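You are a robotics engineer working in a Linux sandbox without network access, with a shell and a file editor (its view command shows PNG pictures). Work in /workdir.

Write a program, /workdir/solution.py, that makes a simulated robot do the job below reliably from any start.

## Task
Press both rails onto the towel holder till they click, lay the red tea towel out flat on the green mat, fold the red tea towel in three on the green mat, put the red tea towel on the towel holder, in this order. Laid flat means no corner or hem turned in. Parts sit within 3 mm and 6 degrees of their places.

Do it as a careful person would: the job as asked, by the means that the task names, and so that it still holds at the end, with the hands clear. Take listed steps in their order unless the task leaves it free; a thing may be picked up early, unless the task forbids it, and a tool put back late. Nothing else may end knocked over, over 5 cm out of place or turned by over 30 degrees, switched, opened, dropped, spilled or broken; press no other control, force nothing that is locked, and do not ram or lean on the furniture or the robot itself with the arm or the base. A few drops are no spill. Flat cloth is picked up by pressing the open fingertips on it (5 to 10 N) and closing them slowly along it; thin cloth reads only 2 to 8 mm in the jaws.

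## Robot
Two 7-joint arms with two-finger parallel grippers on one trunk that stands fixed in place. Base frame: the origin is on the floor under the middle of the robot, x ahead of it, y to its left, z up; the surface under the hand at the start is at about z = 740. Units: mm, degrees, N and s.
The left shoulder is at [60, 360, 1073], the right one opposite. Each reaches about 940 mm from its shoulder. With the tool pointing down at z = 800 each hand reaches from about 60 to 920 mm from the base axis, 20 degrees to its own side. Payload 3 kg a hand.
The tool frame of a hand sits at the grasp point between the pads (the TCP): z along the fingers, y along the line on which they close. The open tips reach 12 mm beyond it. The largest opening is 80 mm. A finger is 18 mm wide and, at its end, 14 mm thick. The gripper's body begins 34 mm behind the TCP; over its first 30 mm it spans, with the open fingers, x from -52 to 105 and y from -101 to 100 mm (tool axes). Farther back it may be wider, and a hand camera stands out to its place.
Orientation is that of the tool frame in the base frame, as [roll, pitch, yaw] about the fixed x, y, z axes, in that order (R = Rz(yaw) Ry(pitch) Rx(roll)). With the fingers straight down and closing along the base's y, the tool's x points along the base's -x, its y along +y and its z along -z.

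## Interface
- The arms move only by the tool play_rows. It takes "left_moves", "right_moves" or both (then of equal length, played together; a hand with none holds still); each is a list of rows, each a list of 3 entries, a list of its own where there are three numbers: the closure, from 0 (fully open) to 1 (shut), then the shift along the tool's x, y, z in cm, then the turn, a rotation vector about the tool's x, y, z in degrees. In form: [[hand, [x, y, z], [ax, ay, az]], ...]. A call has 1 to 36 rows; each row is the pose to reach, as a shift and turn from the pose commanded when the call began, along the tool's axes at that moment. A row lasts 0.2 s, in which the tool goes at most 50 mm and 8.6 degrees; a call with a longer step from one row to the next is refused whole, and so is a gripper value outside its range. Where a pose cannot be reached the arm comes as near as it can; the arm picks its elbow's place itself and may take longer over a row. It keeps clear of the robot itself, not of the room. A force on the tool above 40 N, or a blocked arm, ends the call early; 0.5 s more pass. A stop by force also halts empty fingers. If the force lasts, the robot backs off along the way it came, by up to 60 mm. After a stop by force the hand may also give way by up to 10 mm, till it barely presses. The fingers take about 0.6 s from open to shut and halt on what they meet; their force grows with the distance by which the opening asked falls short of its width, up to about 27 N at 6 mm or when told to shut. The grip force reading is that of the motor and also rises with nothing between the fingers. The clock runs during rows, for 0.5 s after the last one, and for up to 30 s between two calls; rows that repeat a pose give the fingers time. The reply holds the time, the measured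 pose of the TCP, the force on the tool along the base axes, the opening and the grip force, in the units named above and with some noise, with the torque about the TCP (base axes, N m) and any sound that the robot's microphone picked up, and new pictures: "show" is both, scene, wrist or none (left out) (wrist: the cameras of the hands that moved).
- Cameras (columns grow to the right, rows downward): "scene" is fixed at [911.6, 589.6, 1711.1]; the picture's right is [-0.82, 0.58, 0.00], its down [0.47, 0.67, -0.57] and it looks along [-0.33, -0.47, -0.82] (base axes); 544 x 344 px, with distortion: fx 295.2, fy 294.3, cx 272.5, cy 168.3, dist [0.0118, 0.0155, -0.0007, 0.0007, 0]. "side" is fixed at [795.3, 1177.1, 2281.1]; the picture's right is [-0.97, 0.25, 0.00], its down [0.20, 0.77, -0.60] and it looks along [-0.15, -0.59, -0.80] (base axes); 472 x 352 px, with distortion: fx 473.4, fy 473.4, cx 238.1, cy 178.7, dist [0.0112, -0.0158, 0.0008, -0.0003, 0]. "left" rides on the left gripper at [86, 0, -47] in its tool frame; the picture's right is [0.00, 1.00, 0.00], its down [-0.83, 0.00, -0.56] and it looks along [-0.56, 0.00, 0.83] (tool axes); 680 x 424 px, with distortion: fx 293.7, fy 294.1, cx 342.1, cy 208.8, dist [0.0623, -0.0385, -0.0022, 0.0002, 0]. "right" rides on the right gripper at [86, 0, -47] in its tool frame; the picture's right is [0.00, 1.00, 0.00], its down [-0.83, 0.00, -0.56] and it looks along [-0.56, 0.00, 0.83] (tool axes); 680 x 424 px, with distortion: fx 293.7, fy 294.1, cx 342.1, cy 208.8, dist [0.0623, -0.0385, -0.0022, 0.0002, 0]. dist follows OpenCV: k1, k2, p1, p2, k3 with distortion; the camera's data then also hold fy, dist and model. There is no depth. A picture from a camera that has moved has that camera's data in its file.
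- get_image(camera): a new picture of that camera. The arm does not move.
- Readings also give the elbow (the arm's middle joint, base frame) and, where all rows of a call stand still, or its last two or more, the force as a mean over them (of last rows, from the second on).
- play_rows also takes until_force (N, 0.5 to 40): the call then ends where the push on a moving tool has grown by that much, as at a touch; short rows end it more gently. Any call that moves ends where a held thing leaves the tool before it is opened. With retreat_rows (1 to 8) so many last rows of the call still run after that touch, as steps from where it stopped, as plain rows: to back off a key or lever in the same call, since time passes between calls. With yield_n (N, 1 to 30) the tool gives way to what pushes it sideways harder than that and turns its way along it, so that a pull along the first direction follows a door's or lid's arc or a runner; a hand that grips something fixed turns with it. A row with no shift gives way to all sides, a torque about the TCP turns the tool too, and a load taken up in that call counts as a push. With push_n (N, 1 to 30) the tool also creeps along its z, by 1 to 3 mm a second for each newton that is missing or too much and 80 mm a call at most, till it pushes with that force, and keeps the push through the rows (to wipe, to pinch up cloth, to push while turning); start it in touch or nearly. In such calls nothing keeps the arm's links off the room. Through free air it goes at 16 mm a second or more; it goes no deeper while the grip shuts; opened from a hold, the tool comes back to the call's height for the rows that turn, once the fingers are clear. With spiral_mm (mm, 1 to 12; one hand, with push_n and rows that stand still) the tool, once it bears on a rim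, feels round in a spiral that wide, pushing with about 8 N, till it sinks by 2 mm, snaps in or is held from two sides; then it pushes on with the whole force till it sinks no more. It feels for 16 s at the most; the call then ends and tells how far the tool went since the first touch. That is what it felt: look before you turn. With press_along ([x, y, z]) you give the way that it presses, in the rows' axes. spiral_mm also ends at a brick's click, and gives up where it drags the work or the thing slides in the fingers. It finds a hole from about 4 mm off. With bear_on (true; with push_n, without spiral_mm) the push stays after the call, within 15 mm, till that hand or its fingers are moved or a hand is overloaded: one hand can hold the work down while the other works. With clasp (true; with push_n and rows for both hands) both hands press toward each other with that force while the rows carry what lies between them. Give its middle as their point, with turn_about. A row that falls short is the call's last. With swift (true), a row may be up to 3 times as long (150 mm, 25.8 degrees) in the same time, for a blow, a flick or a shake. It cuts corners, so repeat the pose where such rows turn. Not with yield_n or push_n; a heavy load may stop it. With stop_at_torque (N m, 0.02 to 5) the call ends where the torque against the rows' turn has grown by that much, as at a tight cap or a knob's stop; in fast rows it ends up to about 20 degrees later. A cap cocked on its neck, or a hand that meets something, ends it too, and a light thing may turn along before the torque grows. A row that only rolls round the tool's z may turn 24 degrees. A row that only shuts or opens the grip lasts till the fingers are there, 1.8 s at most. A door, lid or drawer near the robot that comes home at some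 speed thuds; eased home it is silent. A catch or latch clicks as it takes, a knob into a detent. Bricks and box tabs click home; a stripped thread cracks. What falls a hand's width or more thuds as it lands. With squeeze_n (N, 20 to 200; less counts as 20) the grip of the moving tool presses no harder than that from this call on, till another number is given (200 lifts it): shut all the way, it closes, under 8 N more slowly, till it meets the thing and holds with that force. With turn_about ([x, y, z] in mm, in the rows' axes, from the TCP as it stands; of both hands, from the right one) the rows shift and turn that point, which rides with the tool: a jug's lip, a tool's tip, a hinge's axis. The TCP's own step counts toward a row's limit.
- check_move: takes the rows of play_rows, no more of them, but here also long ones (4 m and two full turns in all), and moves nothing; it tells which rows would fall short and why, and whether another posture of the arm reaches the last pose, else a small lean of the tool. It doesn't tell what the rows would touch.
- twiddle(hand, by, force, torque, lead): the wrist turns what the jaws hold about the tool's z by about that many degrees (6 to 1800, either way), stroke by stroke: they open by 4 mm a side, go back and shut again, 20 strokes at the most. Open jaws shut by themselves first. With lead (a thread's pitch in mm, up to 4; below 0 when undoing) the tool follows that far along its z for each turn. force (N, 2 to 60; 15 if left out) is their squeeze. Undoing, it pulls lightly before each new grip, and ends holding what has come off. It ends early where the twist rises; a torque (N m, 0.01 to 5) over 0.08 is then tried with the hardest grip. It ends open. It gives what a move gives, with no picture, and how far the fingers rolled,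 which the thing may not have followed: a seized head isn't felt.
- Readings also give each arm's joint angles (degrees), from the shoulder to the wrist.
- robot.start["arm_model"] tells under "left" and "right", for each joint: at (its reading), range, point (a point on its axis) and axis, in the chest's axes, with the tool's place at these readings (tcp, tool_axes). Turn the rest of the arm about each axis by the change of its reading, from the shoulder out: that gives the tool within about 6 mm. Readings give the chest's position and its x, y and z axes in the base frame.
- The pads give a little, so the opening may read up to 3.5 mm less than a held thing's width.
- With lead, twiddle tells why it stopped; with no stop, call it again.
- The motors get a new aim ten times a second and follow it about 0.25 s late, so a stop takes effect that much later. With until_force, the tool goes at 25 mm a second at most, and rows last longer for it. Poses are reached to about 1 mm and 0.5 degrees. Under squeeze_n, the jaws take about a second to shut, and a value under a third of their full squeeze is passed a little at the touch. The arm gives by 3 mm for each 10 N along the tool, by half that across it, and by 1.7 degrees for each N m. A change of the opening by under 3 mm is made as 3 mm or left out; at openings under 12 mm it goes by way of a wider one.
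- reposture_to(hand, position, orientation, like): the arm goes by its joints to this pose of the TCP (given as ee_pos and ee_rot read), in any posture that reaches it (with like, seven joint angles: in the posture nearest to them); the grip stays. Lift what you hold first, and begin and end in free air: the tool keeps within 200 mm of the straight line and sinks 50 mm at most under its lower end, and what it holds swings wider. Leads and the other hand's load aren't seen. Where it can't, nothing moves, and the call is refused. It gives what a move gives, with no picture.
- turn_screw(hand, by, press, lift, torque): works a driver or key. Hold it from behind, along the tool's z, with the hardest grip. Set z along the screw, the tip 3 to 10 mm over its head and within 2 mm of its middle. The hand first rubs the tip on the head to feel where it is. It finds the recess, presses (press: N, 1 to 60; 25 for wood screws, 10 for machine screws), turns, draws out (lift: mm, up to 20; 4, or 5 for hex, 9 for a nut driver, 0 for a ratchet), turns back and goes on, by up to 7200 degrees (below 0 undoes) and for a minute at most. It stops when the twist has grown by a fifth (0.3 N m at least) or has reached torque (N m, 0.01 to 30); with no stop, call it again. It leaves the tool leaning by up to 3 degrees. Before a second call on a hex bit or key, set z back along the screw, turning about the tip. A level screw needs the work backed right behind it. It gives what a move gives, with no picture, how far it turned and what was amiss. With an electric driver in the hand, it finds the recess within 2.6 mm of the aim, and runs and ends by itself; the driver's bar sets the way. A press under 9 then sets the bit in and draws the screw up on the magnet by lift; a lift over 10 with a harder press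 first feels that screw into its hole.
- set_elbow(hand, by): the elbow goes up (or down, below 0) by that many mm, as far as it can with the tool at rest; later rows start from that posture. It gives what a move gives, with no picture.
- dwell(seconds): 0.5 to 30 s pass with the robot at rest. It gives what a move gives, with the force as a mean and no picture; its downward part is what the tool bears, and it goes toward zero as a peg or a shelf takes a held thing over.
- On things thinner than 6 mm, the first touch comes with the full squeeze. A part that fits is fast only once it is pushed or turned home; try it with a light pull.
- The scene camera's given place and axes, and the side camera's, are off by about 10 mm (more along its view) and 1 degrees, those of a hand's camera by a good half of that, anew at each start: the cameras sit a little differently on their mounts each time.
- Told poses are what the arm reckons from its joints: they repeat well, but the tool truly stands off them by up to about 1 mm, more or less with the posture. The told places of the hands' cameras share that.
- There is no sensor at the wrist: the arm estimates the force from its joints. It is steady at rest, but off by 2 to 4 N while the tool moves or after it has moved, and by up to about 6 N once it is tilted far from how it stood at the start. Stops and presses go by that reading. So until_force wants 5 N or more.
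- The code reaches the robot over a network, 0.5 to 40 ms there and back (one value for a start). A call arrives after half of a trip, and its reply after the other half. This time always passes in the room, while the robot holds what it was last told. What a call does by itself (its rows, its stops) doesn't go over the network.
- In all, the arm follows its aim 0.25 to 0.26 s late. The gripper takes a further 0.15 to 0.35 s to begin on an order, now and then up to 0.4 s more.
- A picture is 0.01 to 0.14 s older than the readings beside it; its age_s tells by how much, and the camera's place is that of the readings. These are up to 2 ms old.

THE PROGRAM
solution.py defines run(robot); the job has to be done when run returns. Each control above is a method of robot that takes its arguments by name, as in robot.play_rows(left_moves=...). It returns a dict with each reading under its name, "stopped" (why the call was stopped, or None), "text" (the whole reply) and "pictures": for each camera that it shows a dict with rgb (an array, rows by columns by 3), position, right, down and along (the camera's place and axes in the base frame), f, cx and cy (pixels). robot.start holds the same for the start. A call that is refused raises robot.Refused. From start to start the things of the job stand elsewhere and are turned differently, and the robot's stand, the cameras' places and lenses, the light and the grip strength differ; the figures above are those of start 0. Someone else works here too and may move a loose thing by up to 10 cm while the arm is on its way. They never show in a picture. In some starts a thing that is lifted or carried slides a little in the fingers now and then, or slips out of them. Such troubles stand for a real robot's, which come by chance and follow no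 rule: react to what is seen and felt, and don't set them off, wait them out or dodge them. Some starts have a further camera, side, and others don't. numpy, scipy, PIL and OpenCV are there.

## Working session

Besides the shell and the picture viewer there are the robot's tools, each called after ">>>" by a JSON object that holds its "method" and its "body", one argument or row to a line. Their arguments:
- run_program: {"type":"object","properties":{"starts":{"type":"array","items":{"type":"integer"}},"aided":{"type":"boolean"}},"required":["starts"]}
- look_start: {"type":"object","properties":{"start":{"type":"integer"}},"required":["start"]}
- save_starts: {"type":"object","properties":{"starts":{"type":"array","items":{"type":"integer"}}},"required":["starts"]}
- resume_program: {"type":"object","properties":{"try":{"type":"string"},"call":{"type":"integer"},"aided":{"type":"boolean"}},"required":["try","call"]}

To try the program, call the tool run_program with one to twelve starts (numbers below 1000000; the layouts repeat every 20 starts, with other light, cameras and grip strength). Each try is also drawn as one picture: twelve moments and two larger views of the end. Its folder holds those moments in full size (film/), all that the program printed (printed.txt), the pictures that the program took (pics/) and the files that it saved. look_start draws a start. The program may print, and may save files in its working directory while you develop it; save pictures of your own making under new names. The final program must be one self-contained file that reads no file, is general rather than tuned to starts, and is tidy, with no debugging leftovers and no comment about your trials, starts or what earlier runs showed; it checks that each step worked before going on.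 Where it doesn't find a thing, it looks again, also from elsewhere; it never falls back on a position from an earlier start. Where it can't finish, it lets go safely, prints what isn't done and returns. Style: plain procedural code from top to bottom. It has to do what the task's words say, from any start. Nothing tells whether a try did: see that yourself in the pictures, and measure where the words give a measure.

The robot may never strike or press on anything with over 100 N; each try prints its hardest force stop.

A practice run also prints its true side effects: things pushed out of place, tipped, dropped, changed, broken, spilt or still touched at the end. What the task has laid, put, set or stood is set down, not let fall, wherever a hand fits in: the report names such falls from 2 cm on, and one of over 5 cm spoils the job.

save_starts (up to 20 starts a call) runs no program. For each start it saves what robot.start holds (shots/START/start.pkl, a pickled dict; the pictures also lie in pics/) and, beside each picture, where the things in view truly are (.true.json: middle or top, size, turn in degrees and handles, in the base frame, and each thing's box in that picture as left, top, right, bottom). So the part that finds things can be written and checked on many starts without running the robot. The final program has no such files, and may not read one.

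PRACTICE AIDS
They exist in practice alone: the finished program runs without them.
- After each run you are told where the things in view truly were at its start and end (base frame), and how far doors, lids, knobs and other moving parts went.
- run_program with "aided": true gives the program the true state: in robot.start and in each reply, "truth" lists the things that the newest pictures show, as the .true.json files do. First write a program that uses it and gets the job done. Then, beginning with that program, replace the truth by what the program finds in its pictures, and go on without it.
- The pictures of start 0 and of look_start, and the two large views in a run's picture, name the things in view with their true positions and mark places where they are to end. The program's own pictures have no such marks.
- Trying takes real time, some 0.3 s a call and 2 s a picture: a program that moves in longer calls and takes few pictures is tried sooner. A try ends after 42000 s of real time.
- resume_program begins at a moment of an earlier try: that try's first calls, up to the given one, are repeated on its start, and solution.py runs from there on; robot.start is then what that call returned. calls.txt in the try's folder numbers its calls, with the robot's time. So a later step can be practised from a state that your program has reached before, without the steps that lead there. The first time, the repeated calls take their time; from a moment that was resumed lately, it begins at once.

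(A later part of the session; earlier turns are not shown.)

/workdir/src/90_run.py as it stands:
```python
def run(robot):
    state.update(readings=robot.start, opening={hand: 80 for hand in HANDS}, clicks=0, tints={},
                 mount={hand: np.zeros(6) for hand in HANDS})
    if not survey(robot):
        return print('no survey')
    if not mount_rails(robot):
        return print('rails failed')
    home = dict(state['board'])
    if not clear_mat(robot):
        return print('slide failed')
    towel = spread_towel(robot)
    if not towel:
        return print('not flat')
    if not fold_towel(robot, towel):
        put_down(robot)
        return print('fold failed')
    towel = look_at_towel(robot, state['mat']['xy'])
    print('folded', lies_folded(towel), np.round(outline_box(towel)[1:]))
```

```bash
cd /workdir; for s in 0 2 19; do echo "== $s"; grep -v "photo\|look_at_holder\|> set_down\|> press_home" runs/012_start$s/log.txt | awk '/> mount_rail|> stand_up|> press_over/{buf=$0; next} /> take_bar/{next} /take_bar False/{buf=""; skip=1; next} /< mount_rail|< stand_up|< press_over/{if(skip){skip=0; next}} {if(buf!=""){print buf; buf=""} print}' | sed 's/stopped in row . (right hand): the force on the tool changed.*/touch/; s/support.*feet/feet/' | cut -c1-170 | head -34; done
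```

```text
== 0
   0.0    0 > survey ()
   9.4   32 < survey True w 13.9 13.5
  16.4   54 > mount_rail ({xy:[500.1, -361.6] z:787.6 yaw:-139.2 feet:[-0.7, 0.8]} -1)
  22.4   72   < take_bar True w 13.9 18.2
  26.0   88     ! call 23 {'until_force': 6} r [542.9, -410.0, 800.3] F[-1.7, -0.1, -0.3] w18.2 miss 31 touch
  26.0   88   < set_down 800.3 w 13.9 18.2
  28.3   97     ! call 25 {'until_force': 6} r [540.7, -409.0, 800.1] F[-0.7, 0.3, -0.5] w18.2 miss 31 touch
  28.3   97   < set_down 800.1 w 13.9 18.2
  30.7  107     ! call 27 {'until_force': 6} r [543.5, -411.0, 799.8] F[-2.9, -0.4, -0.7] w18.2 miss 31 touch
  30.7  107   < set_down 799.8 w 13.9 18.2
  33.0  116     ! call 29 {'until_force': 6} r [544.2, -409.3, 799.8] F[-1.7, -0.1, -1.0] w18.2 miss 31 touch
  33.0  116   < set_down 799.8 w 13.9 18.2
  35.3  125     ! call 31 {'until_force': 6} r [540.3, -410.9, 799.8] F[-0.8, 1.1, -1.3] w18.2 miss 31 touch
  35.3  125   < set_down 799.8 w 13.9 18.2
  37.6  134     ! call 33 {'until_force': 6} r [542.4, -407.7, 799.8] F[-1.7, 0.3, -0.4] w18.2 miss 31 touch
  37.6  134   < set_down 799.8 w 13.9 18.2
  40.0  144     ! call 35 {'until_force': 6} r [542.1, -412.3, 799.4] F[-1.4, 1.6, 1.5] w18.2 miss 30 touch
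  40.0  144   < set_down 799.4 w 13.9 18.2
  42.3  153     ! call 37 {'until_force': 6} r [544.4, -409.9, 799.6] F[-1.1, 1.1, -0.1] w18.2 miss 31 touch
  42.3  153   < set_down 799.6 w 13.9 18.2
  44.7  162     ! call 39 {'until_force': 6} r [540.2, -410.3, 797.9] F[-0.6, 1.2, -0.9] w18.2 miss 29 touch
  44.7  162   < set_down 797.9 w 13.9 18.2
  47.1  171     ! call 41 {'until_force': 6} r [544.9, -406.7, 799.7] F[-1.4, 0.2, -1.3] w18.2 miss 31 touch
  47.1  171   < set_down 799.7 w 13.9 18.2
  49.5  181     ! call 43 {'until_force': 6} r [539.5, -412.4, 799.7] F[-1.6, -0.9, 0.1] w18.2 miss 31 touch
  49.5  181   < set_down 799.7 w 13.9 18.2
  53.0  193     ! call 45 {'until_force': 6} r [509.2, -372.3, 785.2] F[-6.5, 2.0, 13.1] w18.2 miss 16 touch
  53.0  193   < set_down 785.2 w 13.9 18.2
  55.2  201 < mount_rail False w 13.9 43.9
  57.1  208 > mount_rail ({xy:[453.5, -306.6] z:788.6 yaw:-139.3 feet:[0.7, -0.8]} 1)
  63.2  224   < take_bar True w 13.9 18.2
  67.4  242     ! call 57 {'until_force': 6} r [411.7, -257.3, 786.6] F[-1.7, -0.8, -2.9] w18.2 miss 18 touch
  67.4  242   < set_down 786.6 w 13.9 18.2
  69.1  251   ! call 58 {'push_n': 30} r [412.0, -257.2, 786.4] F[-9.1, -5.1, 30.0] w18.2 miss 0  []
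== 2
   0.0    0 > survey ()
   9.7   30 < survey True w 14.2 13.9
  12.9   41 > mount_rail ({xy:[580.4, -362.0] z:788.7 yaw:90.7 feet:[-1.0, -0.0]} -1)
  19.2   61   < take_bar True w 14.2 18.0
  23.3   78     ! call 19 {'until_force': 6} r [644.4, -361.2, 788.0] F[1.6, -0.1, -2.0] w18.0 miss 19 touch
  23.3   78   < set_down 788.0 w 14.2 18.0
  25.4   88     ! call 20 {'push_n': 30} r [644.7, -361.2, 786.6] F[-9.0, -0.9, 29.3] w18.0 miss 1  ['heard: snap']
  25.4   88   < press_home True w 14.2 18.0
  28.5   98   ! call 22 {} r [644.2, -360.5, 842.1] F[0.5, -1.3, -2.0] w43.9 miss 15  []
  28.5   98 < mount_rail True w 14.2 43.9
  38.5  128 > mount_rail ({xy:[508.1, -363.7] z:788.4 yaw:90.7 feet:[-1.0, -0.0]} 1)
  44.5  145   < take_bar True w 14.2 18.0
  48.0  158     ! call 40 {'until_force': 6} r [442.8, -363.6, 801.4] F[-0.2, 0.5, 0.3] w18.0 miss 32 touch
  48.0  158   < set_down 801.4 w 14.2 18.0
  50.3  168     ! call 42 {'until_force': 6} r [443.3, -364.5, 800.6] F[1.8, 0.8, -0.2] w18.0 miss 32 touch
  50.3  168   < set_down 800.6 w 14.2 18.0
  53.2  180     ! call 44 {'until_force': 6} r [444.6, -364.8, 787.3] F[-1.8, -0.6, -2.6] w18.0 miss 18 touch
  53.2  180   < set_down 787.3 w 14.2 18.0
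  54.9  187   ! call 45 {'push_n': 30} r [444.6, -364.8, 787.1] F[-11.8, -1.2, 30.6] w18.0 miss 0  []
  58.0  197   ! call 47 {} r [445.3, -364.3, 846.7] F[-0.1, -1.2, -2.0] w43.9 miss 10  []
  58.0  197 < mount_rail True w 14.2 43.9
  61.5  208 > mount_rail ({xy:[644.3, -361.2] z:789.0 yaw:90.6 feet:[1.0, 0.0]} -1)
  67.7  228   < take_bar True w 14.2 18.0
  68.8  233   ! call 57 {} r [689.0, -361.0, 807.8] F[-0.3, 0.5, -1.5] w18.2 miss 2  ['heard: pop']
  71.7  246     ! call 59 {'until_force': 6} r [690.3, -361.0, 790.2] F[2.5, -0.3, -1.0] w18.0 miss 21 touch
  71.7  246   < set_down 790.2 w 14.2 18.0
  73.8  255     ! call 60 {'push_n': 30} r [693.4, -360.9, 783.4] F[-0.2, -0.3, 28.8] w18.0 miss 7  ['heard: snap']
  73.8  255   < press_home True w 14.2 18.0
  76.8  265   ! call 62 {} r [688.4, -360.4, 835.9] F[-0.4, 0.0, -2.0] w43.9 miss 18  []
  76.8  265 < mount_rail True w 14.2 43.9
  80.5  278 > mount_rail ({xy:[693.4, -360.9] z:789.3 yaw:90.6 feet:[1.0, 0.0]} -1)
  86.8  296   < take_bar True w 14.2 18.0
  87.9  301   ! call 72 {} r [727.2, -360.0, 808.6] F[0.6, 1.0, -0.9] w18.0 miss 3  ['heard: pop']
  90.7  312     ! call 74 {'until_force': 6} r [727.1, -361.4, 787.6] F[0.2, 0.6, -0.3] w18.0 miss 19 touch
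== 19
   0.0    0 > survey ()
   9.9   35 < survey True w 14.1 13.4
  13.3   46 > mount_rail ({xy:[705.5, -497.9] z:787.5 yaw:-152.0 feet:[0.5, -0.9]} -1)
  21.0   68   < take_bar True w 14.1 17.9
  25.4   86     ! call 19 {'until_force': 6} r [708.2, -568.8, 786.7] F[0.7, -2.6, 3.3] w17.9 miss 18 touch
  25.4   86   < set_down 786.7 w 14.1 17.9
  27.6   96     ! call 20 {'push_n': 30} r [708.7, -568.9, 786.6] F[-11.1, 1.0, 30.4] w17.9 miss 1  []
  29.7  104     ! call 21 {'push_n': 30} r [708.6, -569.1, 786.7] F[-10.4, 0.7, 28.8] w17.9 miss 0  []
  29.7  104   < press_home False w 14.1 17.9
  33.3  117   ! call 23 {} r [706.8, -569.0, 841.5] F[0.5, -1.1, 2.3] w44.2 miss 15  []
  33.3  117 < mount_rail False w 14.1 44.2
  36.0  125 > mount_rail ({xy:[709.9, -570.8] z:789.4 yaw:-151.8 feet:[0.5, -0.9]} -1)
  42.5  142   < take_bar True w 14.1 17.9
  46.2  158     ! call 33 {'until_force': 6} r [734.9, -554.0, 801.3] F[0.1, -0.5, 2.6] w17.9 miss 32 touch
  46.2  158   < set_down 801.3 w 14.1 17.9
  49.0  172     ! call 35 {'until_force': 6} r [734.1, -552.2, 789.0] F[1.1, -0.6, 2.6] w17.9 miss 20 touch
  49.0  172   < set_down 789.0 w 14.1 17.9
  51.2  184     ! call 36 {'push_n': 30} r [734.9, -552.3, 787.5] F[-10.3, 2.1, 29.4] w17.9 miss 2  ['heard: snap']
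  51.2  184   < press_home True w 14.1 17.9
  54.4  194   ! call 38 {} r [733.9, -552.6, 842.1] F[1.1, -1.4, 1.4] w44.2 miss 15  []
  54.4  194 < mount_rail True w 14.1 44.2
  56.5  202 > mount_rail ({xy:[670.8, -433.3] z:788.1 yaw:-151.9 feet:[0.5, -0.9]} 1)
  62.7  220   < take_bar True w 14.1 17.9
  67.9  240     ! call 48 {'until_force': 6} r [643.7, -375.3, 801.3] F[-0.2, -0.4, 1.8] w17.9 miss 32 touch
  67.9  240   < set_down 801.3 w 14.1 17.9
  70.2  249     ! call 50 {'until_force': 6} r [642.3, -374.1, 801.0] F[-0.7, -0.2, 3.8] w17.9 miss 32 touch
  70.2  249   < set_down 801.0 w 14.1 17.9
  72.7  259     ! call 52 {'until_force': 6} r [643.9, -377.4, 801.1] F[0.1, -0.9, 2.5] w17.9 miss 32 touch
  72.7  259   < set_down 801.1 w 14.1 17.9
  75.0  269     ! call 54 {'until_force': 6} r [645.5, -374.8, 801.3] F[0.0, -0.4, 3.4] w17.9 miss 32 touch
  75.0  269   < set_down 801.3 w 14.1 17.9
  77.4  279     ! call 56 {'until_force': 6} r [640.8, -376.6, 798.8] F[-1.2, -1.9, 2.9] w17.9 miss 30 touch
  77.4  279   < set_down 798.8 w 14.1 17.9
  79.5  289     ! call 58 {'until_force': 6} r [644.4, -372.9, 804.9] F[1.5, -4.0, 3.8] w17.9 miss 36 touch
```

```bash
cd /workdir && ls && cat build.sh && wc -l src/* dev/* && cat src/10_head.py src/20_motion.py
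```

```text
__pycache__
build.sh
dev
pics
runs
shots
solution.py
src
start0
#!/bin/bash
# build.sh [dev [run-file]]
cd /workdir
if [ "$1" = dev ]; then
  { cat src/[1-8]*.py; cat ${2:-src/90_run.py}; echo "TRACE = 'survey look_at_holder take_bar set_down press_home mount_rail press_over_feet stand_up slide_holder look_at_towel hem_grips pinch smooth_out grip_tip hang_and_trail hang_and_lay shake_out lay_by_hem fold_towel lies_flat lies_folded carry_stack'.split()"; cat dev/hooks.py; } > solution.py
else cat src/[1-9]*.py > solution.py; fi
python3 -m py_compile solution.py && wc -l solution.py
   55 src/10_head.py
  125 src/20_motion.py
  239 src/30_vision.py
  244 src/40_rails.py
  173 src/50_cloth_vision.py
  222 src/60_cloth.py
   18 src/90_run.py
  170 dev/base.py
   10 dev/cam.py
   43 dev/hooks.py
   10 dev/mont.py
   17 dev/mont2.py
   14 dev/off.py
 1340 total
"""Mounts the rails on the towel holder, spreads and folds the tea towel, and lays it on the holder.

Lengths are in mm and angles in degrees, in the robot's base frame.
"""
import cv2
import numpy as np
from scipy.optimize import least_squares
from scipy.spatial.transform import Rotation

TABLE = 740.0
MAT = (340.0, 510.0, 0.0)           # sizes: along a thing's own axis, across it, height
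BOARD = (310.0, 220.0, 14.0)
BAR = (220.0, 18.0, 18.0)
BOARD_TOP = TABLE + BOARD[2]
FOOT = 30.0                         # a rail's bar stands on two feet of this height
FOOT_ALONG = 68.0
BAR_HEIGHT = BOARD_TOP + FOOT + BAR[2] / 2
LYING_BELOW = TABLE + 31            # a bar lower than this lies on its side
SEAT = 100.0                        # from the holder's axis to a row of pegs
LONG, SHORT = 450.0, 280.0          # the towel's hems
RED = -1.15                         # tint level below which the towel begins
HANDS = ('left', 'right')
SHOULDER = {'left': np.array([60.0, 360.0, 1073.0]), 'right': np.array([60.0, -360.0, 1073.0])}

state = {}                          # latest readings, grip orders and camera corrections


# ---------------------------------------------------------------- geometry

def unit(v):
    v = np.asarray(v, float)
    return v / max(np.linalg.norm(v), 1e-9)


def heading(v):
    return float(np.degrees(np.arctan2(v[1], v[0])))


def way(angle):
    return np.array([np.cos(np.radians(angle)), np.sin(np.radians(angle))])


def nearest_turn(angle, wanted, period=180):
    return (angle - wanted + period / 2) % period - period / 2 + wanted


def at(xy, z):
    return np.array([xy[0], xy[1], z], float)


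def down(yaw=0.0, pitch=0.0, roll=0.0):
    """Fingers down, the camera's side away from `yaw`; pitch tips the fingers back under the camera."""
    return Rotation.from_euler('ZYX', [yaw, pitch, roll], degrees=True).as_matrix() @ np.diag([-1.0, 1.0, -1.0])


# ---------------------------------------------------------------- moving

def pose(hand):
    readings = state['readings']
    return (np.array(readings[hand + '_ee_pos'], float),
            Rotation.from_euler('xyz', readings[hand + '_ee_rot'], degrees=True).as_matrix())


def gap(hand):
    return state['readings'][hand + '_width']


def spare_reach(hand, position, axes):
    """How much farther the arm could stretch at this pose of the tool."""
    arm = position - 207 * axes[:, 2] - SHOULDER[hand]
    along = arm @ axes[:, 2]
    return 705 - np.hypot(np.linalg.norm(arm - along * axes[:, 2]) - 88, along)


def easy_yaw(hand, xy):
    """The yaw at which the wrist is in the middle of its range."""
    return heading(xy[:2] - SHOULDER[hand][:2]) + (-30 if hand == 'left' else 30)


def leaning(hand, position, yaw):
    """Fingers down, but pointing outward as far as the reach asks."""
    outward = unit(position[:2] - SHOULDER[hand][:2])
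    for lean in range(0, 46, 3):
        axes = Rotation.from_rotvec([lean * outward[1], -lean * outward[0], 0], degrees=True).as_matrix() @ down(yaw)
        if spare_reach(hand, position, axes) > 10:
            break
    return axes


def pitched(hand, position, yaw):
    """Fingertips level, and the hand pitched as far as the reach asks and the table allows."""
    options = [down(yaw, pitch) for pitch in (0, -5, 5, -10, 10, -15, 15, -19, 20, 25, 30)]
    return max(options, key=lambda axes: min(spare_reach(hand, position, axes), 8))


def play(robot, rows, **options):
    """Plays rows of (position, axes, opening) in the base frame, one list for each hand that moves."""
    moves = {}
    for hand, poses in rows.items():
        start, axes = pose(hand)
        moves[hand + '_moves'] = [[float(1 - opening / 80), ((position - start) @ axes / 10).tolist(),
                                   Rotation.from_matrix(axes.T @ turned).as_rotvec(degrees=True).tolist()]
                                  for position, turned, opening in poses]
    reply = state['readings'] = robot.play_rows(**moves, **options)
    for hand, poses in rows.items():
        state['opening'][hand] = poses[-1][2]
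    heard = [line for line in reply['text'].splitlines() if line.startswith('heard')]
    state['clicks'] += any('snap' in line or 'click' in line for line in heard)
    return not reply['stopped']


def travel(robot, step=45, rest=0, **named):
    """Takes hands through equally many waypoints (position, axes[, opening]); False if it was stopped."""
    routes = {hand: named.pop(hand) for hand in HANDS if hand in named}
    last = {hand: pose(hand) + (state['opening'][hand],) for hand in routes}
    rows = {hand: [] for hand in routes}
    for goals in zip(*routes.values()):
        goals = {hand: (tuple(goal) + last[hand][2:])[:3] for hand, goal in zip(routes, goals)}
        shifts = {hand: goal[0] - last[hand][0] for hand, goal in goals.items()}
        turns = {hand: Rotation.from_matrix(last[hand][1].T @ goal[1]).as_rotvec() for hand, goal in goals.items()}
        count = int(max(max(np.linalg.norm(shifts[hand]) / step, np.degrees(np.linalg.norm(turns[hand])) / 8)
                        for hand in routes)) + 1
        for hand, goal in goals.items():
            rows[hand] += [(last[hand][0] + s * shifts[hand],
                            last[hand][1] @ Rotation.from_rotvec(s * turns[hand]).as_matrix(), goal[2])
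                           for s in np.arange(1, count + 1) / count]
        last = goals
    rows = {hand: poses + poses[-1:] * rest for hand, poses in rows.items()}
    if not play(robot, {hand: poses[:36] for hand, poses in rows.items()}, **named):
        return False
    remaining = {hand: poses[36:] for hand, poses in rows.items() if len(poses) > 36}
    return not remaining or travel(robot, 49, **remaining, **named)


def let_go(robot, hands, opening=50, rise=70):
    here = {hand: pose(hand) for hand in hands}
    play(robot, {hand: [(position, axes, opening)] for hand, (position, axes) in here.items()})
    travel(robot, **{hand: [(position + [0, 0, 15], axes), (position + [0, 0, rise], axes)]
                     for hand, (position, axes) in here.items()})


def parked(hand):
    return at((400, 480 if hand == 'left' else -400), 1060), down(0, 10), 14


def viewpoint(hand, xy, yaw, height):
    """The pose from which the hand's camera sees a place on the table past the nearly shut fingers."""
    for pitch in range(23, -26, -4):
        axes = down(yaw, pitch)
        sight = axes @ [-0.39, 0, 0.92]
        position = at(xy, TABLE) + sight * height / sight[2] - axes @ [86, 0, -47]
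        if spare_reach(hand, position, axes) > 10:
            break
    return position, axes, 14


def go(robot, **goals):
    """Moves empty hands to one pose each, by way of a height that clears the rails."""
    routes = {}
    for hand, goal in goals.items():
        position, axes = pose(hand)
        routes[hand] = [(at(position, max(position[2], 850)), axes), goal]
    return travel(robot, rest=1, **routes)


def photo(robot, hand):
    return make_view(robot.get_image(camera=hand)['pictures'][hand], hand, *pose(hand), gap(hand))


def look(robot, hand, xy, yaw, height):
    """A view from above with one hand, while the other stands aside."""
    other = HANDS[hand == 'left']
    goal, aside = viewpoint(hand, xy, yaw, height), parked(other)
    if np.linalg.norm(pose(other)[0] - aside[0]) > 30:
        go(robot, **{hand: goal, other: aside})
    else:
        go(robot, **{hand: goal})
    return photo(robot, hand)
```

```bash
cd /workdir && cat src/30_vision.py
```

```text
# ---------------------------------------------------------------- pictures

def camera(view, correction=None):
    """Place and axes of a hand camera, with the error of its mount taken out."""
    error = state['mount'][view['hand']] if correction is None else correction
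    axes = np.array([view['right'], view['down'], view['along']], float)
    return view['position'] + error[:3] @ axes, Rotation.from_rotvec(error[3:], degrees=True).as_matrix() @ axes


def project(view, points, correction=None):
    place, axes = camera(view, correction)
    q = (np.reshape(points, (-1, 3)) - place) @ axes.T
    depth = np.maximum(q[:, 2], 0.5 * np.hypot(q[:, 0], q[:, 1]) + 1e-6)
    x, y = q[:, 0] / depth, q[:, 1] / depth
    k1, k2, p1, p2, k3 = view['dist']
    r2 = np.minimum(x * x + y * y, 2.2)
    stretch = 1 + k1 * r2 + k2 * r2 ** 2 + k3 * r2 ** 3
    u = view['f'] * (x * stretch + 2 * p1 * x * y + p2 * (r2 + 2 * x * x)) + view['cx']
    v = view['fy'] * (y * stretch + p1 * (r2 + 2 * y * y) + 2 * p2 * x * y) + view['cy']
    return np.c_[u, v]


def sample(image, pixels):
    pixels = np.asarray(pixels, np.float32)
    return cv2.remap(image, pixels[..., 0], pixels[..., 1], cv2.INTER_LINEAR,
                     borderMode=cv2.BORDER_CONSTANT, borderValue=(np.nan,) * 3)


def make_view(picture, hand, position, axes, width):
    """Adds `tint`, a green-against-magenta index that shade leaves alone, blank where the fingers show."""
    view = dict(picture, hand=hand)
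    view.setdefault('fy', view['f'])
    view.setdefault('dist', np.zeros(5))
    logs = np.log(cv2.GaussianBlur(np.asarray(view['rgb'], np.float32), (0, 0), 0.7) + 4)
    hidden = np.zeros(logs.shape[:2], np.uint8)
    for side in (1, -1):
        finger = np.array([[x, side * (width / 2 + y), z] for x in (-10, 10) for y, z in
                           ((-1, 12), (15, 12), (-1, -36), (30, -36))])
        hull = cv2.convexHull(project(view, position + finger @ axes.T).astype(np.int32))
        cv2.fillConvexPoly(hidden, hull, 1)
    logs[cv2.dilate(hidden, np.ones((25, 25))) > 0] = np.nan
    view['logs'] = logs
    view['tint'] = 2 * logs[..., 1] - logs[..., 0] - logs[..., 2]
    return view


def plan_grid(low, high, step):
    xs, ys = np.arange(low[0], high[0], step), np.arange(low[1], high[1], step)
    return np.stack(np.meshgrid(xs, ys, indexing='ij'), -1)


def plan(view, layer, grid, z):
    """A layer of the picture as seen from straight above, true for what lies at height z."""
    points = np.concatenate([grid, np.full(grid.shape[:2] + (1,), z)], -1)
    return sample(view[layer], project(view, points).reshape(grid.shape))


def smooth(image):
    return cv2.GaussianBlur(image, (3, 3), 0)


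def disc(size):
    return cv2.getStructuringElement(cv2.MORPH_ELLIPSE, (size, size))


def blobs(mask, least):
    """Masks of the connected patches of at least that many cells, the largest first."""
    count, labels, stats, _ = cv2.connectedComponentsWithStats(mask.astype(np.uint8))
    order = sorted(range(1, count), key=lambda k: -stats[k, 4])
    return [labels == k for k in order if stats[k, 4] >= least]


def learn_tints(view):
    """Notes the tints of table and mat, which set the scale for this camera."""
    tint = plan(view, 'tint', plan_grid((330, -500), (780, 500), 5), TABLE)
    tint = tint[np.isfinite(tint)]
    green = np.median(tint[tint > np.percentile(tint, 95) - 0.15])
    wood = tint[np.abs(tint - (green - 0.37)) < 0.08]
    if len(wood) < 0.1 * len(tint):
        return False
    state['tints'][view['hand']] = np.median(wood), green
    return True


def levels(view, grid, z):
    """Tint from above on the scale of table 0 and mat 1: the board is 0.3, a rail -0.6, the towel -2."""
    wood, green = state['tints'][view['hand']]
    return (plan(view, 'tint', grid, z) - wood) / (green - wood)


# ---------------------------------------------------------------- rigid things

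def make_box(xy, z, yaw, size, edge, swell):
    """`edge` is 1 where the tint falls on leaving the thing, -1 where it rises, 0 where it may do either.

    `swell` is by how many pixels blur makes the thing look larger than it is.
    """
    return {'xy': np.array(xy, float), 'z': z, 'yaw': yaw, 'size': np.array(size), 'edge': edge, 'swell': swell}


def box_points(box, local):
    turn = np.array([way(box['yaw']), way(box['yaw'] + 90)])
    return np.c_[box['xy'] + local[:, :2] @ turn, box['z'] + local[:, 2]]


def find_edges(view, box, reach):
    """Points of the box's outline, the pixels where the picture has an edge near them, and its normals."""
    corners = np.array([[a, b, c] for a in (-.5, .5) for b in (-.5, .5) for c in (-.5, .5)]) * box['size']
    place, _ = camera(view)
    rays = box_points(box, corners) - place
    ring = corners[cv2.convexHull((1000 * rays[:, :2] / rays[:, 2:]).astype(np.float32), returnPoints=False)[:, 0]]
    local, onward = [], []
    for a, b in zip(ring, np.roll(ring, -1, 0)):
        length = np.linalg.norm(b - a)
        if length > 10 and abs(b[2] - a[2]) < 1:
            for s in np.linspace(5, length - 5, max(int(length / 7), 5)):
                local.append(a + (b - a) * s / length)
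                onward.append((b - a) / length)
    local, onward = np.array(local), np.array(onward)
    pixels = project(view, box_points(box, local))
    along = project(view, box_points(box, local + onward)) - pixels
    along /= np.maximum(np.linalg.norm(along, axis=1, keepdims=True), 1e-9)
    normals = along[:, ::-1] * [1, -1]
    inward = project(view, box_points(box, 0.98 * local)) - pixels
    normals *= -np.sign(np.sum(normals * inward, 1, keepdims=True))
    steps = np.arange(-reach - 2, reach + 2.1, 0.5)
    profile = np.mean([sample(view['tint'], (pixels + k * along)[:, None] + steps[None, :, None] * normals[:, None])
                       for k in (-2, -1, 0, 1, 2)], 0)
    fall = profile[:, :-6] - profile[:, 6:]
    fall = np.nan_to_num(fall * box['edge'] if box['edge'] else np.abs(fall))
    best = np.clip(fall.argmax(1), 1, fall.shape[1] - 2)
    rows = np.arange(len(best))
    before, peak, after = (fall[rows, best + k] for k in (-1, 0, 1))
    offset = steps[3:-3][best] + 0.25 * (before - after) / np.minimum(before - 2 * peak + after, -1e-6)
    wood, green = state['tints'][view['hand']]
    good = np.isfinite(profile).all(1) & (peak >= np.maximum(before, after))
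    good &= peak > (0.22 if box['edge'] else 0.07) * (green - wood)
    if box['edge'] >= 0:
        good &= np.nan_to_num(profile).min(1) > wood - 0.3 * (green - wood)
    return local[good], (pixels + offset[:, None] * normals)[good], normals[good]


def fit_boxes(views, boxes, reaches, calibrate=False, free_height=False):
    """Moves the boxes, and the camera's mount if asked, till their outlines meet the edges in the views."""
    hand = views[0]['hand']
    for reach in reaches:
        seen = [(view, k) + find_edges(view, box, reach) for view in views for k, box in enumerate(boxes)]
        mount = state['mount'][hand]

        def moved(x, k):
            box, change = boxes[k], x[6 + 5 * k:]
            return dict(box, xy=box['xy'] + change[:2], yaw=box['yaw'] + change[2],
                        z=box['z'] + change[3] * free_height, swell=box['swell'] + change[4] * free_height)

        def misses(x, view, k, local, pixels, normals):
            box = moved(x, k)
            shown = project(view, box_points(box, local), mount + x[:6] * calibrate)
            return np.sum((shown - pixels) * normals, 1) + box['swell']

        def residuals(x):
            priors = [(mount + x[:6]) * calibrate / [5, 5, 5, 0.6, 0.6, 0.6], x * 0.01]
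            return np.concatenate([misses(x, *s) for s in seen] + priors)

        x = least_squares(residuals, np.zeros(6 + 5 * len(boxes)), loss='cauchy', f_scale=max(reach / 6, 0.7),
                          max_nfev=25).x
        support = [sum(int(np.sum(np.abs(misses(x, *s)) < 1.5)) for s in seen if s[1] == k) for k in range(len(boxes))]
        fitted = [moved(x, k) for k in range(len(boxes))]
        for box, new, count in zip(boxes, fitted, support):
            box.update(new, support=count * 7 / (2 * len(views) * (box['size'][0] + box['size'][1])))
        state['mount'][hand] = mount + x[:6] * calibrate


def best_rectangle(image, contrast, grid, size, yaws):
    """Share of its rim that shows, place and yaw of the rectangle at whose rim the image falls off most evenly."""
    step = grid[1, 0, 0] - grid[0, 0, 0]
    slope = np.nan_to_num(2 * np.array(np.gradient(image)))
    slope = (slope / np.maximum(np.hypot(*slope), contrast)).astype(np.float32)
    half = int(np.hypot(size[0], size[1]) / 2 / step) + 2
    cells = plan_grid((-half, -half), (half + 1, half + 1), 1) * step
    best = (-np.inf, None, None)
    for yaw in yaws:
        along, across = cells @ way(yaw), cells @ way(yaw + 90)
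        past_end, past_side = np.abs(along) - size[0] / 2, np.abs(across) - size[1] / 2
        rim = np.abs(np.maximum(past_end, past_side)) < step
        outward = np.where((past_end > past_side)[..., None], np.sign(along)[..., None] * way(yaw),
                           np.sign(across)[..., None] * way(yaw + 90))
        score = -sum(cv2.filter2D(slope[k], -1, outward[..., k] * rim / rim.sum(), borderType=cv2.BORDER_CONSTANT)
                     for k in (0, 1))
        cell = np.unravel_index(score.argmax(), score.shape)
        if score[cell] > best[0]:
            best = (score[cell], grid[cell], yaw)
    return best


def spot_mat(views):
    grid = plan_grid((150, -650), (950, 650), 6)
    green = np.fmax.reduce([np.clip(levels(view, grid, TABLE), 0.45, 0.8) for view in views])
    score, xy, yaw = best_rectangle(smooth(green), 0.15, grid, MAT, np.arange(-20, 21, 2.0))
    return make_box(xy, TABLE, yaw, MAT, 1, -0.5) if score > 0.3 else None


def spot_board(view):
    grid = plan_grid((150, -900), (1000, 350), 4)
    level = levels(view, grid, BOARD_TOP)
    rails, green = (cv2.dilate(mask.astype(np.uint8), disc(3)) > 0 for mask in (level < -0.3, level > 0.65))
    level[green], level[rails] = 0, np.nan
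    score, xy, yaw = best_rectangle(np.maximum(smooth(level), 0), 0.08, grid, BOARD, np.arange(0, 180, 3.0))
    return make_box(xy, BOARD_TOP - BOARD[2] / 2, yaw, BOARD, 0, 0.6) if score > 0.33 else None


def spot_rails(view, around):
    """The rails' bars near a place; `feet` is the way to which a bar that lies on its side has its feet."""
    grid = plan_grid(around - 330, around + 330, 1.5)
    level = levels(view, grid, BAR_HEIGHT)
    cloth = cv2.dilate(cv2.morphologyEx((level < RED).astype(np.uint8), cv2.MORPH_CLOSE, disc(11)), disc(5))
    dark = cv2.morphologyEx(((level < -0.28) & (cloth == 0)).astype(np.uint8), cv2.MORPH_OPEN, disc(5))
    rails = []
    for blob in blobs(dark, 800):
        bar = cv2.morphologyEx(blob.astype(np.uint8), cv2.MORPH_OPEN, disc(7)) > 0
        points = grid[bar]
        if not 600 < len(points) < 4200 or np.isnan(level[cv2.dilate(blob.astype(np.uint8), disc(5)) > 0]).any():
            continue
        axis = np.linalg.eigh(np.cov(points.T))[1][:, 1]
        side = np.array([-axis[1], axis[0]])
        along, across = points @ axis, points @ side
        if not 160 < np.ptp(along) < 250 or np.ptp(across) > 70:
            continue
        place, _ = camera(view)
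        xy = axis * (along.min() + along.max()) / 2 + side * np.median(across)
        scale = (BAR[0] + 3) / np.ptp(along)
        rail = make_box(place[:2] + (xy - place[:2]) * scale, place[2] + (BAR_HEIGHT - place[2]) * scale,
                        heading(axis), BAR, -1, -0.7)
        fit_boxes([view], [rail], (6, 3), free_height=True)
        rail['feet'] = side * np.sign(across.mean() - np.median(across))
        if rail['support'] > 0.5 and TABLE - 5 < rail['z'] < BAR_HEIGHT + 25:
            rails.append(rail)
    return rails
```

```bash
cd /workdir && cat src/40_rails.py
```

```text
# ---------------------------------------------------------------- finding the workplace

def survey(robot):
    """Finds mat and holder, and learns from their edges how each hand's camera sits."""
    for x, spread_y in ((520, 280), (430, 200), (620, 330)):
        go(robot, left=viewpoint('left', (x, spread_y), 0, 480), right=viewpoint('right', (x, -spread_y), 0, 480))
        views = {hand: [photo(robot, hand)] for hand in HANDS}
        if all([learn_tints(views[hand][0]) for hand in HANDS]):
            mat, board = spot_mat([views[hand][0] for hand in HANDS]), spot_board(views['right'][0])
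            if mat and board:
                break
    else:
        return False
    easy = easy_yaw('right', board['xy'])
    beside = mat['xy'] + [0, 190]
    for turn, height, left_yaw in ((90, 310, -85), (0, 370, 35)):
        go(robot, left=viewpoint('left', beside, left_yaw, 320),
           right=viewpoint('right', board['xy'], nearest_turn(board['yaw'] + turn, easy), height))
        for hand in HANDS:
            views[hand].append(photo(robot, hand))
    latest = spot_board(views['right'][-1])
    unmoved = latest and np.linalg.norm(latest['xy'] - board['xy']) < 22
    fit_boxes(views['right'], [mat, latest] if unmoved else [mat], (16, 8, 4), calibrate=True)
    fit_boxes(views['left'], [dict(mat)], (16, 8, 4), calibrate=True)
    state['mat'], state['board'], state['rails'] = mat, latest or board, []
    return True


def look_at_holder(robot):
    """Measures the board and its two rails anew; False if they can't be seen from anywhere."""
    for turn, height in ((0, 370), (0, 370), (90, 400), (0, 500), (90, 500)):
        known = state['board']
        yaw = nearest_turn(known['yaw'] + turn, easy_yaw('right', known['xy']))
        view = look(robot, 'right', known['xy'], yaw, height)
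        board = spot_board(view)
        if not board:
            continue
        board['yaw'] = nearest_turn(board['yaw'], known['yaw'])
        fit_boxes([view], [board], (8, 4))
        state['board'] = board
        rails = spot_rails(view, board['xy'])
        if len(rails) == 2 and np.linalg.norm(board['xy'] - known['xy']) < 40:
            state['rails'] = rails
            return True
    return False


# ---------------------------------------------------------------- the rails

def on_board(xy):
    """A place along and across the holder's axis."""
    board = state['board']
    return (xy - board['xy']) @ np.array([way(board['yaw']), way(board['yaw'] + 90)]).T


def seat_of(rail):
    """1 or -1 for a rail that stands in one of its two places, else 0."""
    along, across = on_board(rail['xy'])
    skew = nearest_turn(rail['yaw'] - state['board']['yaw'], 0)
    in_place = abs(along) < 5 and abs(abs(across) - SEAT) < 5 and abs(skew) < 4 and abs(rail['z'] - BAR_HEIGHT) < 8
    return int(np.sign(across)) if in_place else 0


def take_bar(robot, hand, rail, offset, yaw, z):
    """Grips a rail's bar from above, `offset` from its middle toward `yaw`, unless it has been moved."""
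    xy, axes = rail['xy'] + offset * way(yaw), down(yaw)
    go(robot, **{hand: (at(xy, 885), axes, 44)})
    again = dict(rail)
    fit_boxes([photo(robot, hand)], [again], (14, 6))
    if again['support'] < 0.2 or np.linalg.norm(again['xy'] - rail['xy']) > 7:
        return False
    travel(robot, **{hand: [(at(xy, z + 28), axes)]})
    travel(robot, step=8, until_force=10, **{hand: [(at(xy, z), axes)]})
    if pose(hand)[0][2] < z + 4:
        play(robot, {hand: [(at(xy, z), axes, 0)]})
        if 14 < gap(hand) < 22:
            return True
    let_go(robot, [hand], 44)
    return False


def set_down(robot, hand, lowest):
    """Lowers what the hand holds till it bears, and tells the height reached."""
    position, axes = pose(hand)
    travel(robot, step=4, until_force=6, **{hand: [(at(position, lowest), axes)]})
    return pose(hand)[0][2]


def press_home(robot):
    """Pushes the held rail straight down; True if it clicked."""
    clicks = state['clicks']
    for _ in range(2):
        play(robot, {'right': [pose('right') + (0,)] * 8}, push_n=30)
        if state['clicks'] > clicks:
            return True
    return False


def mount_rail(robot, rail, side):
    """Sets a standing rail over one row of pegs, feels for them, and presses it home; True if it clicked."""
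    board = state['board']
    yaw = nearest_turn(rail['yaw'], easy_yaw('right', rail['xy']))
    stands_on = BAR_HEIGHT if rail['z'] > BAR_HEIGHT - 7 else BAR_HEIGHT - BOARD[2]
    if not take_bar(robot, 'right', rail, 0, yaw, stands_on - 6):
        return False
    clicks, seated = state['clicks'], BAR_HEIGHT - 6
    start, axes = pose('right')
    seat = board['xy'] + side * SEAT * way(board['yaw'] + 90)
    seat_yaw = nearest_turn(board['yaw'], yaw)
    clear = seated + (19 if side * on_board(rail['xy'])[1] > 0 and stands_on == BAR_HEIGHT else 56)
    travel(robot, step=25, right=[(at(start, clear), axes), (at(seat, clear), down(seat_yaw))])
    for along, across in ((0, 0), (0, 1), (0, -1), (1, 0), (-1, 0), (1, 1), (-1, -1), (1, -1), (-1, 1), (2, 0), (-2, 0)):
        if gap('right') < 10:
            break
        xy = seat + 1.7 * (along * way(seat_yaw) + across * way(seat_yaw + 90))
        travel(robot, right=[(at(pose('right')[0], seated + 19), down(seat_yaw)),
                             (at(xy, seated + 18), down(seat_yaw))], rest=1)
        if set_down(robot, 'right', seated - 18) < seated + 6:
            if state['clicks'] > clicks or pose('right')[0][2] > seated - 6:
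                press_home(robot) if state['clicks'] == clicks else push_firmly(robot)
            break
    else:
        beside = seat - side * 50 * way(board['yaw'] + 90)
        travel(robot, step=20, right=[(at(seat, seated + 22), down(seat_yaw)), (at(beside, seated + 22), down(seat_yaw))])
        set_down(robot, 'right', seated - 18)
    let_go(robot, ['right'], 44)
    return state['clicks'] > clicks


def push_firmly(robot):
    play(robot, {'right': [pose('right') + (0,)] * 6}, push_n=30)


def press_over_feet(robot, rail):
    """Presses a rail that is in its place over each foot in turn; True if it clicked."""
    clicks = state['clicks']
    yaw = nearest_turn(rail['yaw'], easy_yaw('right', rail['xy']))
    for offset in (FOOT_ALONG, -FOOT_ALONG):
        if take_bar(robot, 'right', rail, offset, yaw, BAR_HEIGHT - 2):
            press_home(robot)
            let_go(robot, ['right'], 44)
    return state['clicks'] > clicks


def stand_up(robot, rail):
    """Passes a rail that lies on its side to the left hand, which takes it from behind and stands it on the mat."""
    feet = heading(rail['feet'])
    yaw = nearest_turn(feet + 90, easy_yaw('right', rail['xy']))
    offset = -95 * np.sign(way(yaw) @ way(feet + 90))
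    if not take_bar(robot, 'right', rail, offset, yaw, max(rail['z'], TABLE + 14)):
        return
    middle = np.array([min(state['mat']['xy'][0], 520) + 40, state['mat']['xy'][1] + 40, 860])
    tip = Rotation.from_euler('y', 30, degrees=True).as_matrix()
    giving = middle + [0, -95, 0], tip @ down(nearest_turn(yaw - feet, 0, 360))
    taking = Rotation.from_euler('y', -60, degrees=True).as_matrix() @ down(-90)
    grip = middle + [0, 95, 0]
    position, axes = pose('right')
    travel(robot, step=30, right=[(at(position, 845), axes), giving])
    if gap('right') > 10:
        travel(robot, left=[(grip - 110 * taking[:, 2] + [0, 90, 30], taking, 60), (grip - 60 * taking[:, 2], taking)])
        travel(robot, step=10, until_force=10, left=[(grip + 2 * taking[:, 2], taking)])
        play(robot, {'left': [pose('left') + (0,)]})
    if gap('right') > 10 and not 14 < gap('left') < 22:
        play(robot, {'left': [pose('left') + (60,)]})
        travel(robot, left=[(grip - 80 * taking[:, 2], taking), parked('left')])
        travel(robot, step=30, right=[(at(position, 845), axes), (position + [0, 0, 10], axes)])
        set_down(robot, 'right', position[2] - 3)
        let_go(robot, ['right'], 44)
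        return
    play(robot, {'right': [pose('right') + (60,)]})
    travel(robot, right=[(giving[0] - 70 * giving[1][:, 2], giving[1]), parked('right')])
    if gap('left') > 10:
        standing = TABLE + FOOT + BAR[2] / 2
        travel(robot, step=30, left=[(at(grip, 850), down(-90)), (at(grip, standing + 12), down(-90))])
        set_down(robot, 'left', standing - 10)
        let_go(robot, ['left'], 50)


def look_for_rails(robot):
    """Both rails, on the holder or, failing that, with one of them on the mat."""
    if look_at_holder(robot):
        return state['rails']
    rails = []
    for xy in (state['board']['xy'], state['mat']['xy']):
        for rail in spot_rails(look(robot, 'right', xy, 0, 400), xy):
            if all(np.linalg.norm(rail['xy'] - other['xy']) > 15 for other in rails):
                rails.append(rail)
    return rails


def mount_rails(robot):
    clicked = set()
    for _ in range(10):
        rails = look_for_rails(robot)
        seats = [seat_of(rail) for rail in rails]
        clicked &= set(seats)
        if len(clicked) == 2:
            return True
        waiting = [(rail, seat) for rail, seat in zip(rails, seats) if seat not in clicked]
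        if not waiting:
            continue
        rail, seat = max(waiting, key=lambda item: (item[1] != 0, item[0]['z'] > LYING_BELOW,
                                                    -abs(on_board(item[0]['xy'])[1])))
        if seat:
            clicked |= {seat} if press_over_feet(robot, rail) else set()
        elif rail['z'] < LYING_BELOW:
            stand_up(robot, rail)
        else:
            others = [on_board(other['xy'])[1] for other in rails if other is not rail]
            side = -sum(seats) or (1 if on_board(rail['xy'])[1] > np.mean(others or [0]) else -1)
            clicked |= {side} if mount_rail(robot, rail, side) else set()
    return False


def slide_holder(robot, xy, yaw):
    """Slides the holder over the table by one of its mounted rails; True once it is seen there."""
    for _ in range(4):
        board = state['board']
        turn = nearest_turn(yaw - board['yaw'], 0)
        if np.linalg.norm(xy - board['xy']) < 12 and abs(turn) < 6:
            return True
        rail = max(state['rails'], key=lambda rail: rail['xy'][1])
        grip_yaw = nearest_turn(rail['yaw'], easy_yaw('right', rail['xy']) - turn / 2)
        if take_bar(robot, 'right', rail, 0, grip_yaw, BAR_HEIGHT):
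            start = pose('right')[0]
            arm = start[:2] - board['xy']
            route = [(at(board['xy'] + s * (xy - board['xy']) + np.linalg.norm(arm) * way(heading(arm) + s * turn),
                         start[2]), down(grip_yaw + s * turn)) for s in (0.25, 0.5, 0.75, 1)]
            travel(robot, step=14, right=route)
            let_go(robot, ['right'], 44)
            board.update(xy=np.array(xy), yaw=board['yaw'] + turn)
        if not look_at_holder(robot):
            return False
    return False


def clear_mat(robot):
    """Slides the holder away from the mat till the hands and the towel have room."""
    board, middle = state['board'], state['mat']['xy'][1]
    extent = np.abs([way(board['yaw'])[1], way(board['yaw'] + 90)[1]])
    farthest = min(middle - 285 - extent @ [BAR[0] / 2, SEAT + BAR[1] / 2], middle - 250 - extent @ BOARD[:2] / 2)
    return slide_holder(robot, np.array([board['xy'][0], min(board['xy'][1], farthest)]), board['yaw'])
```

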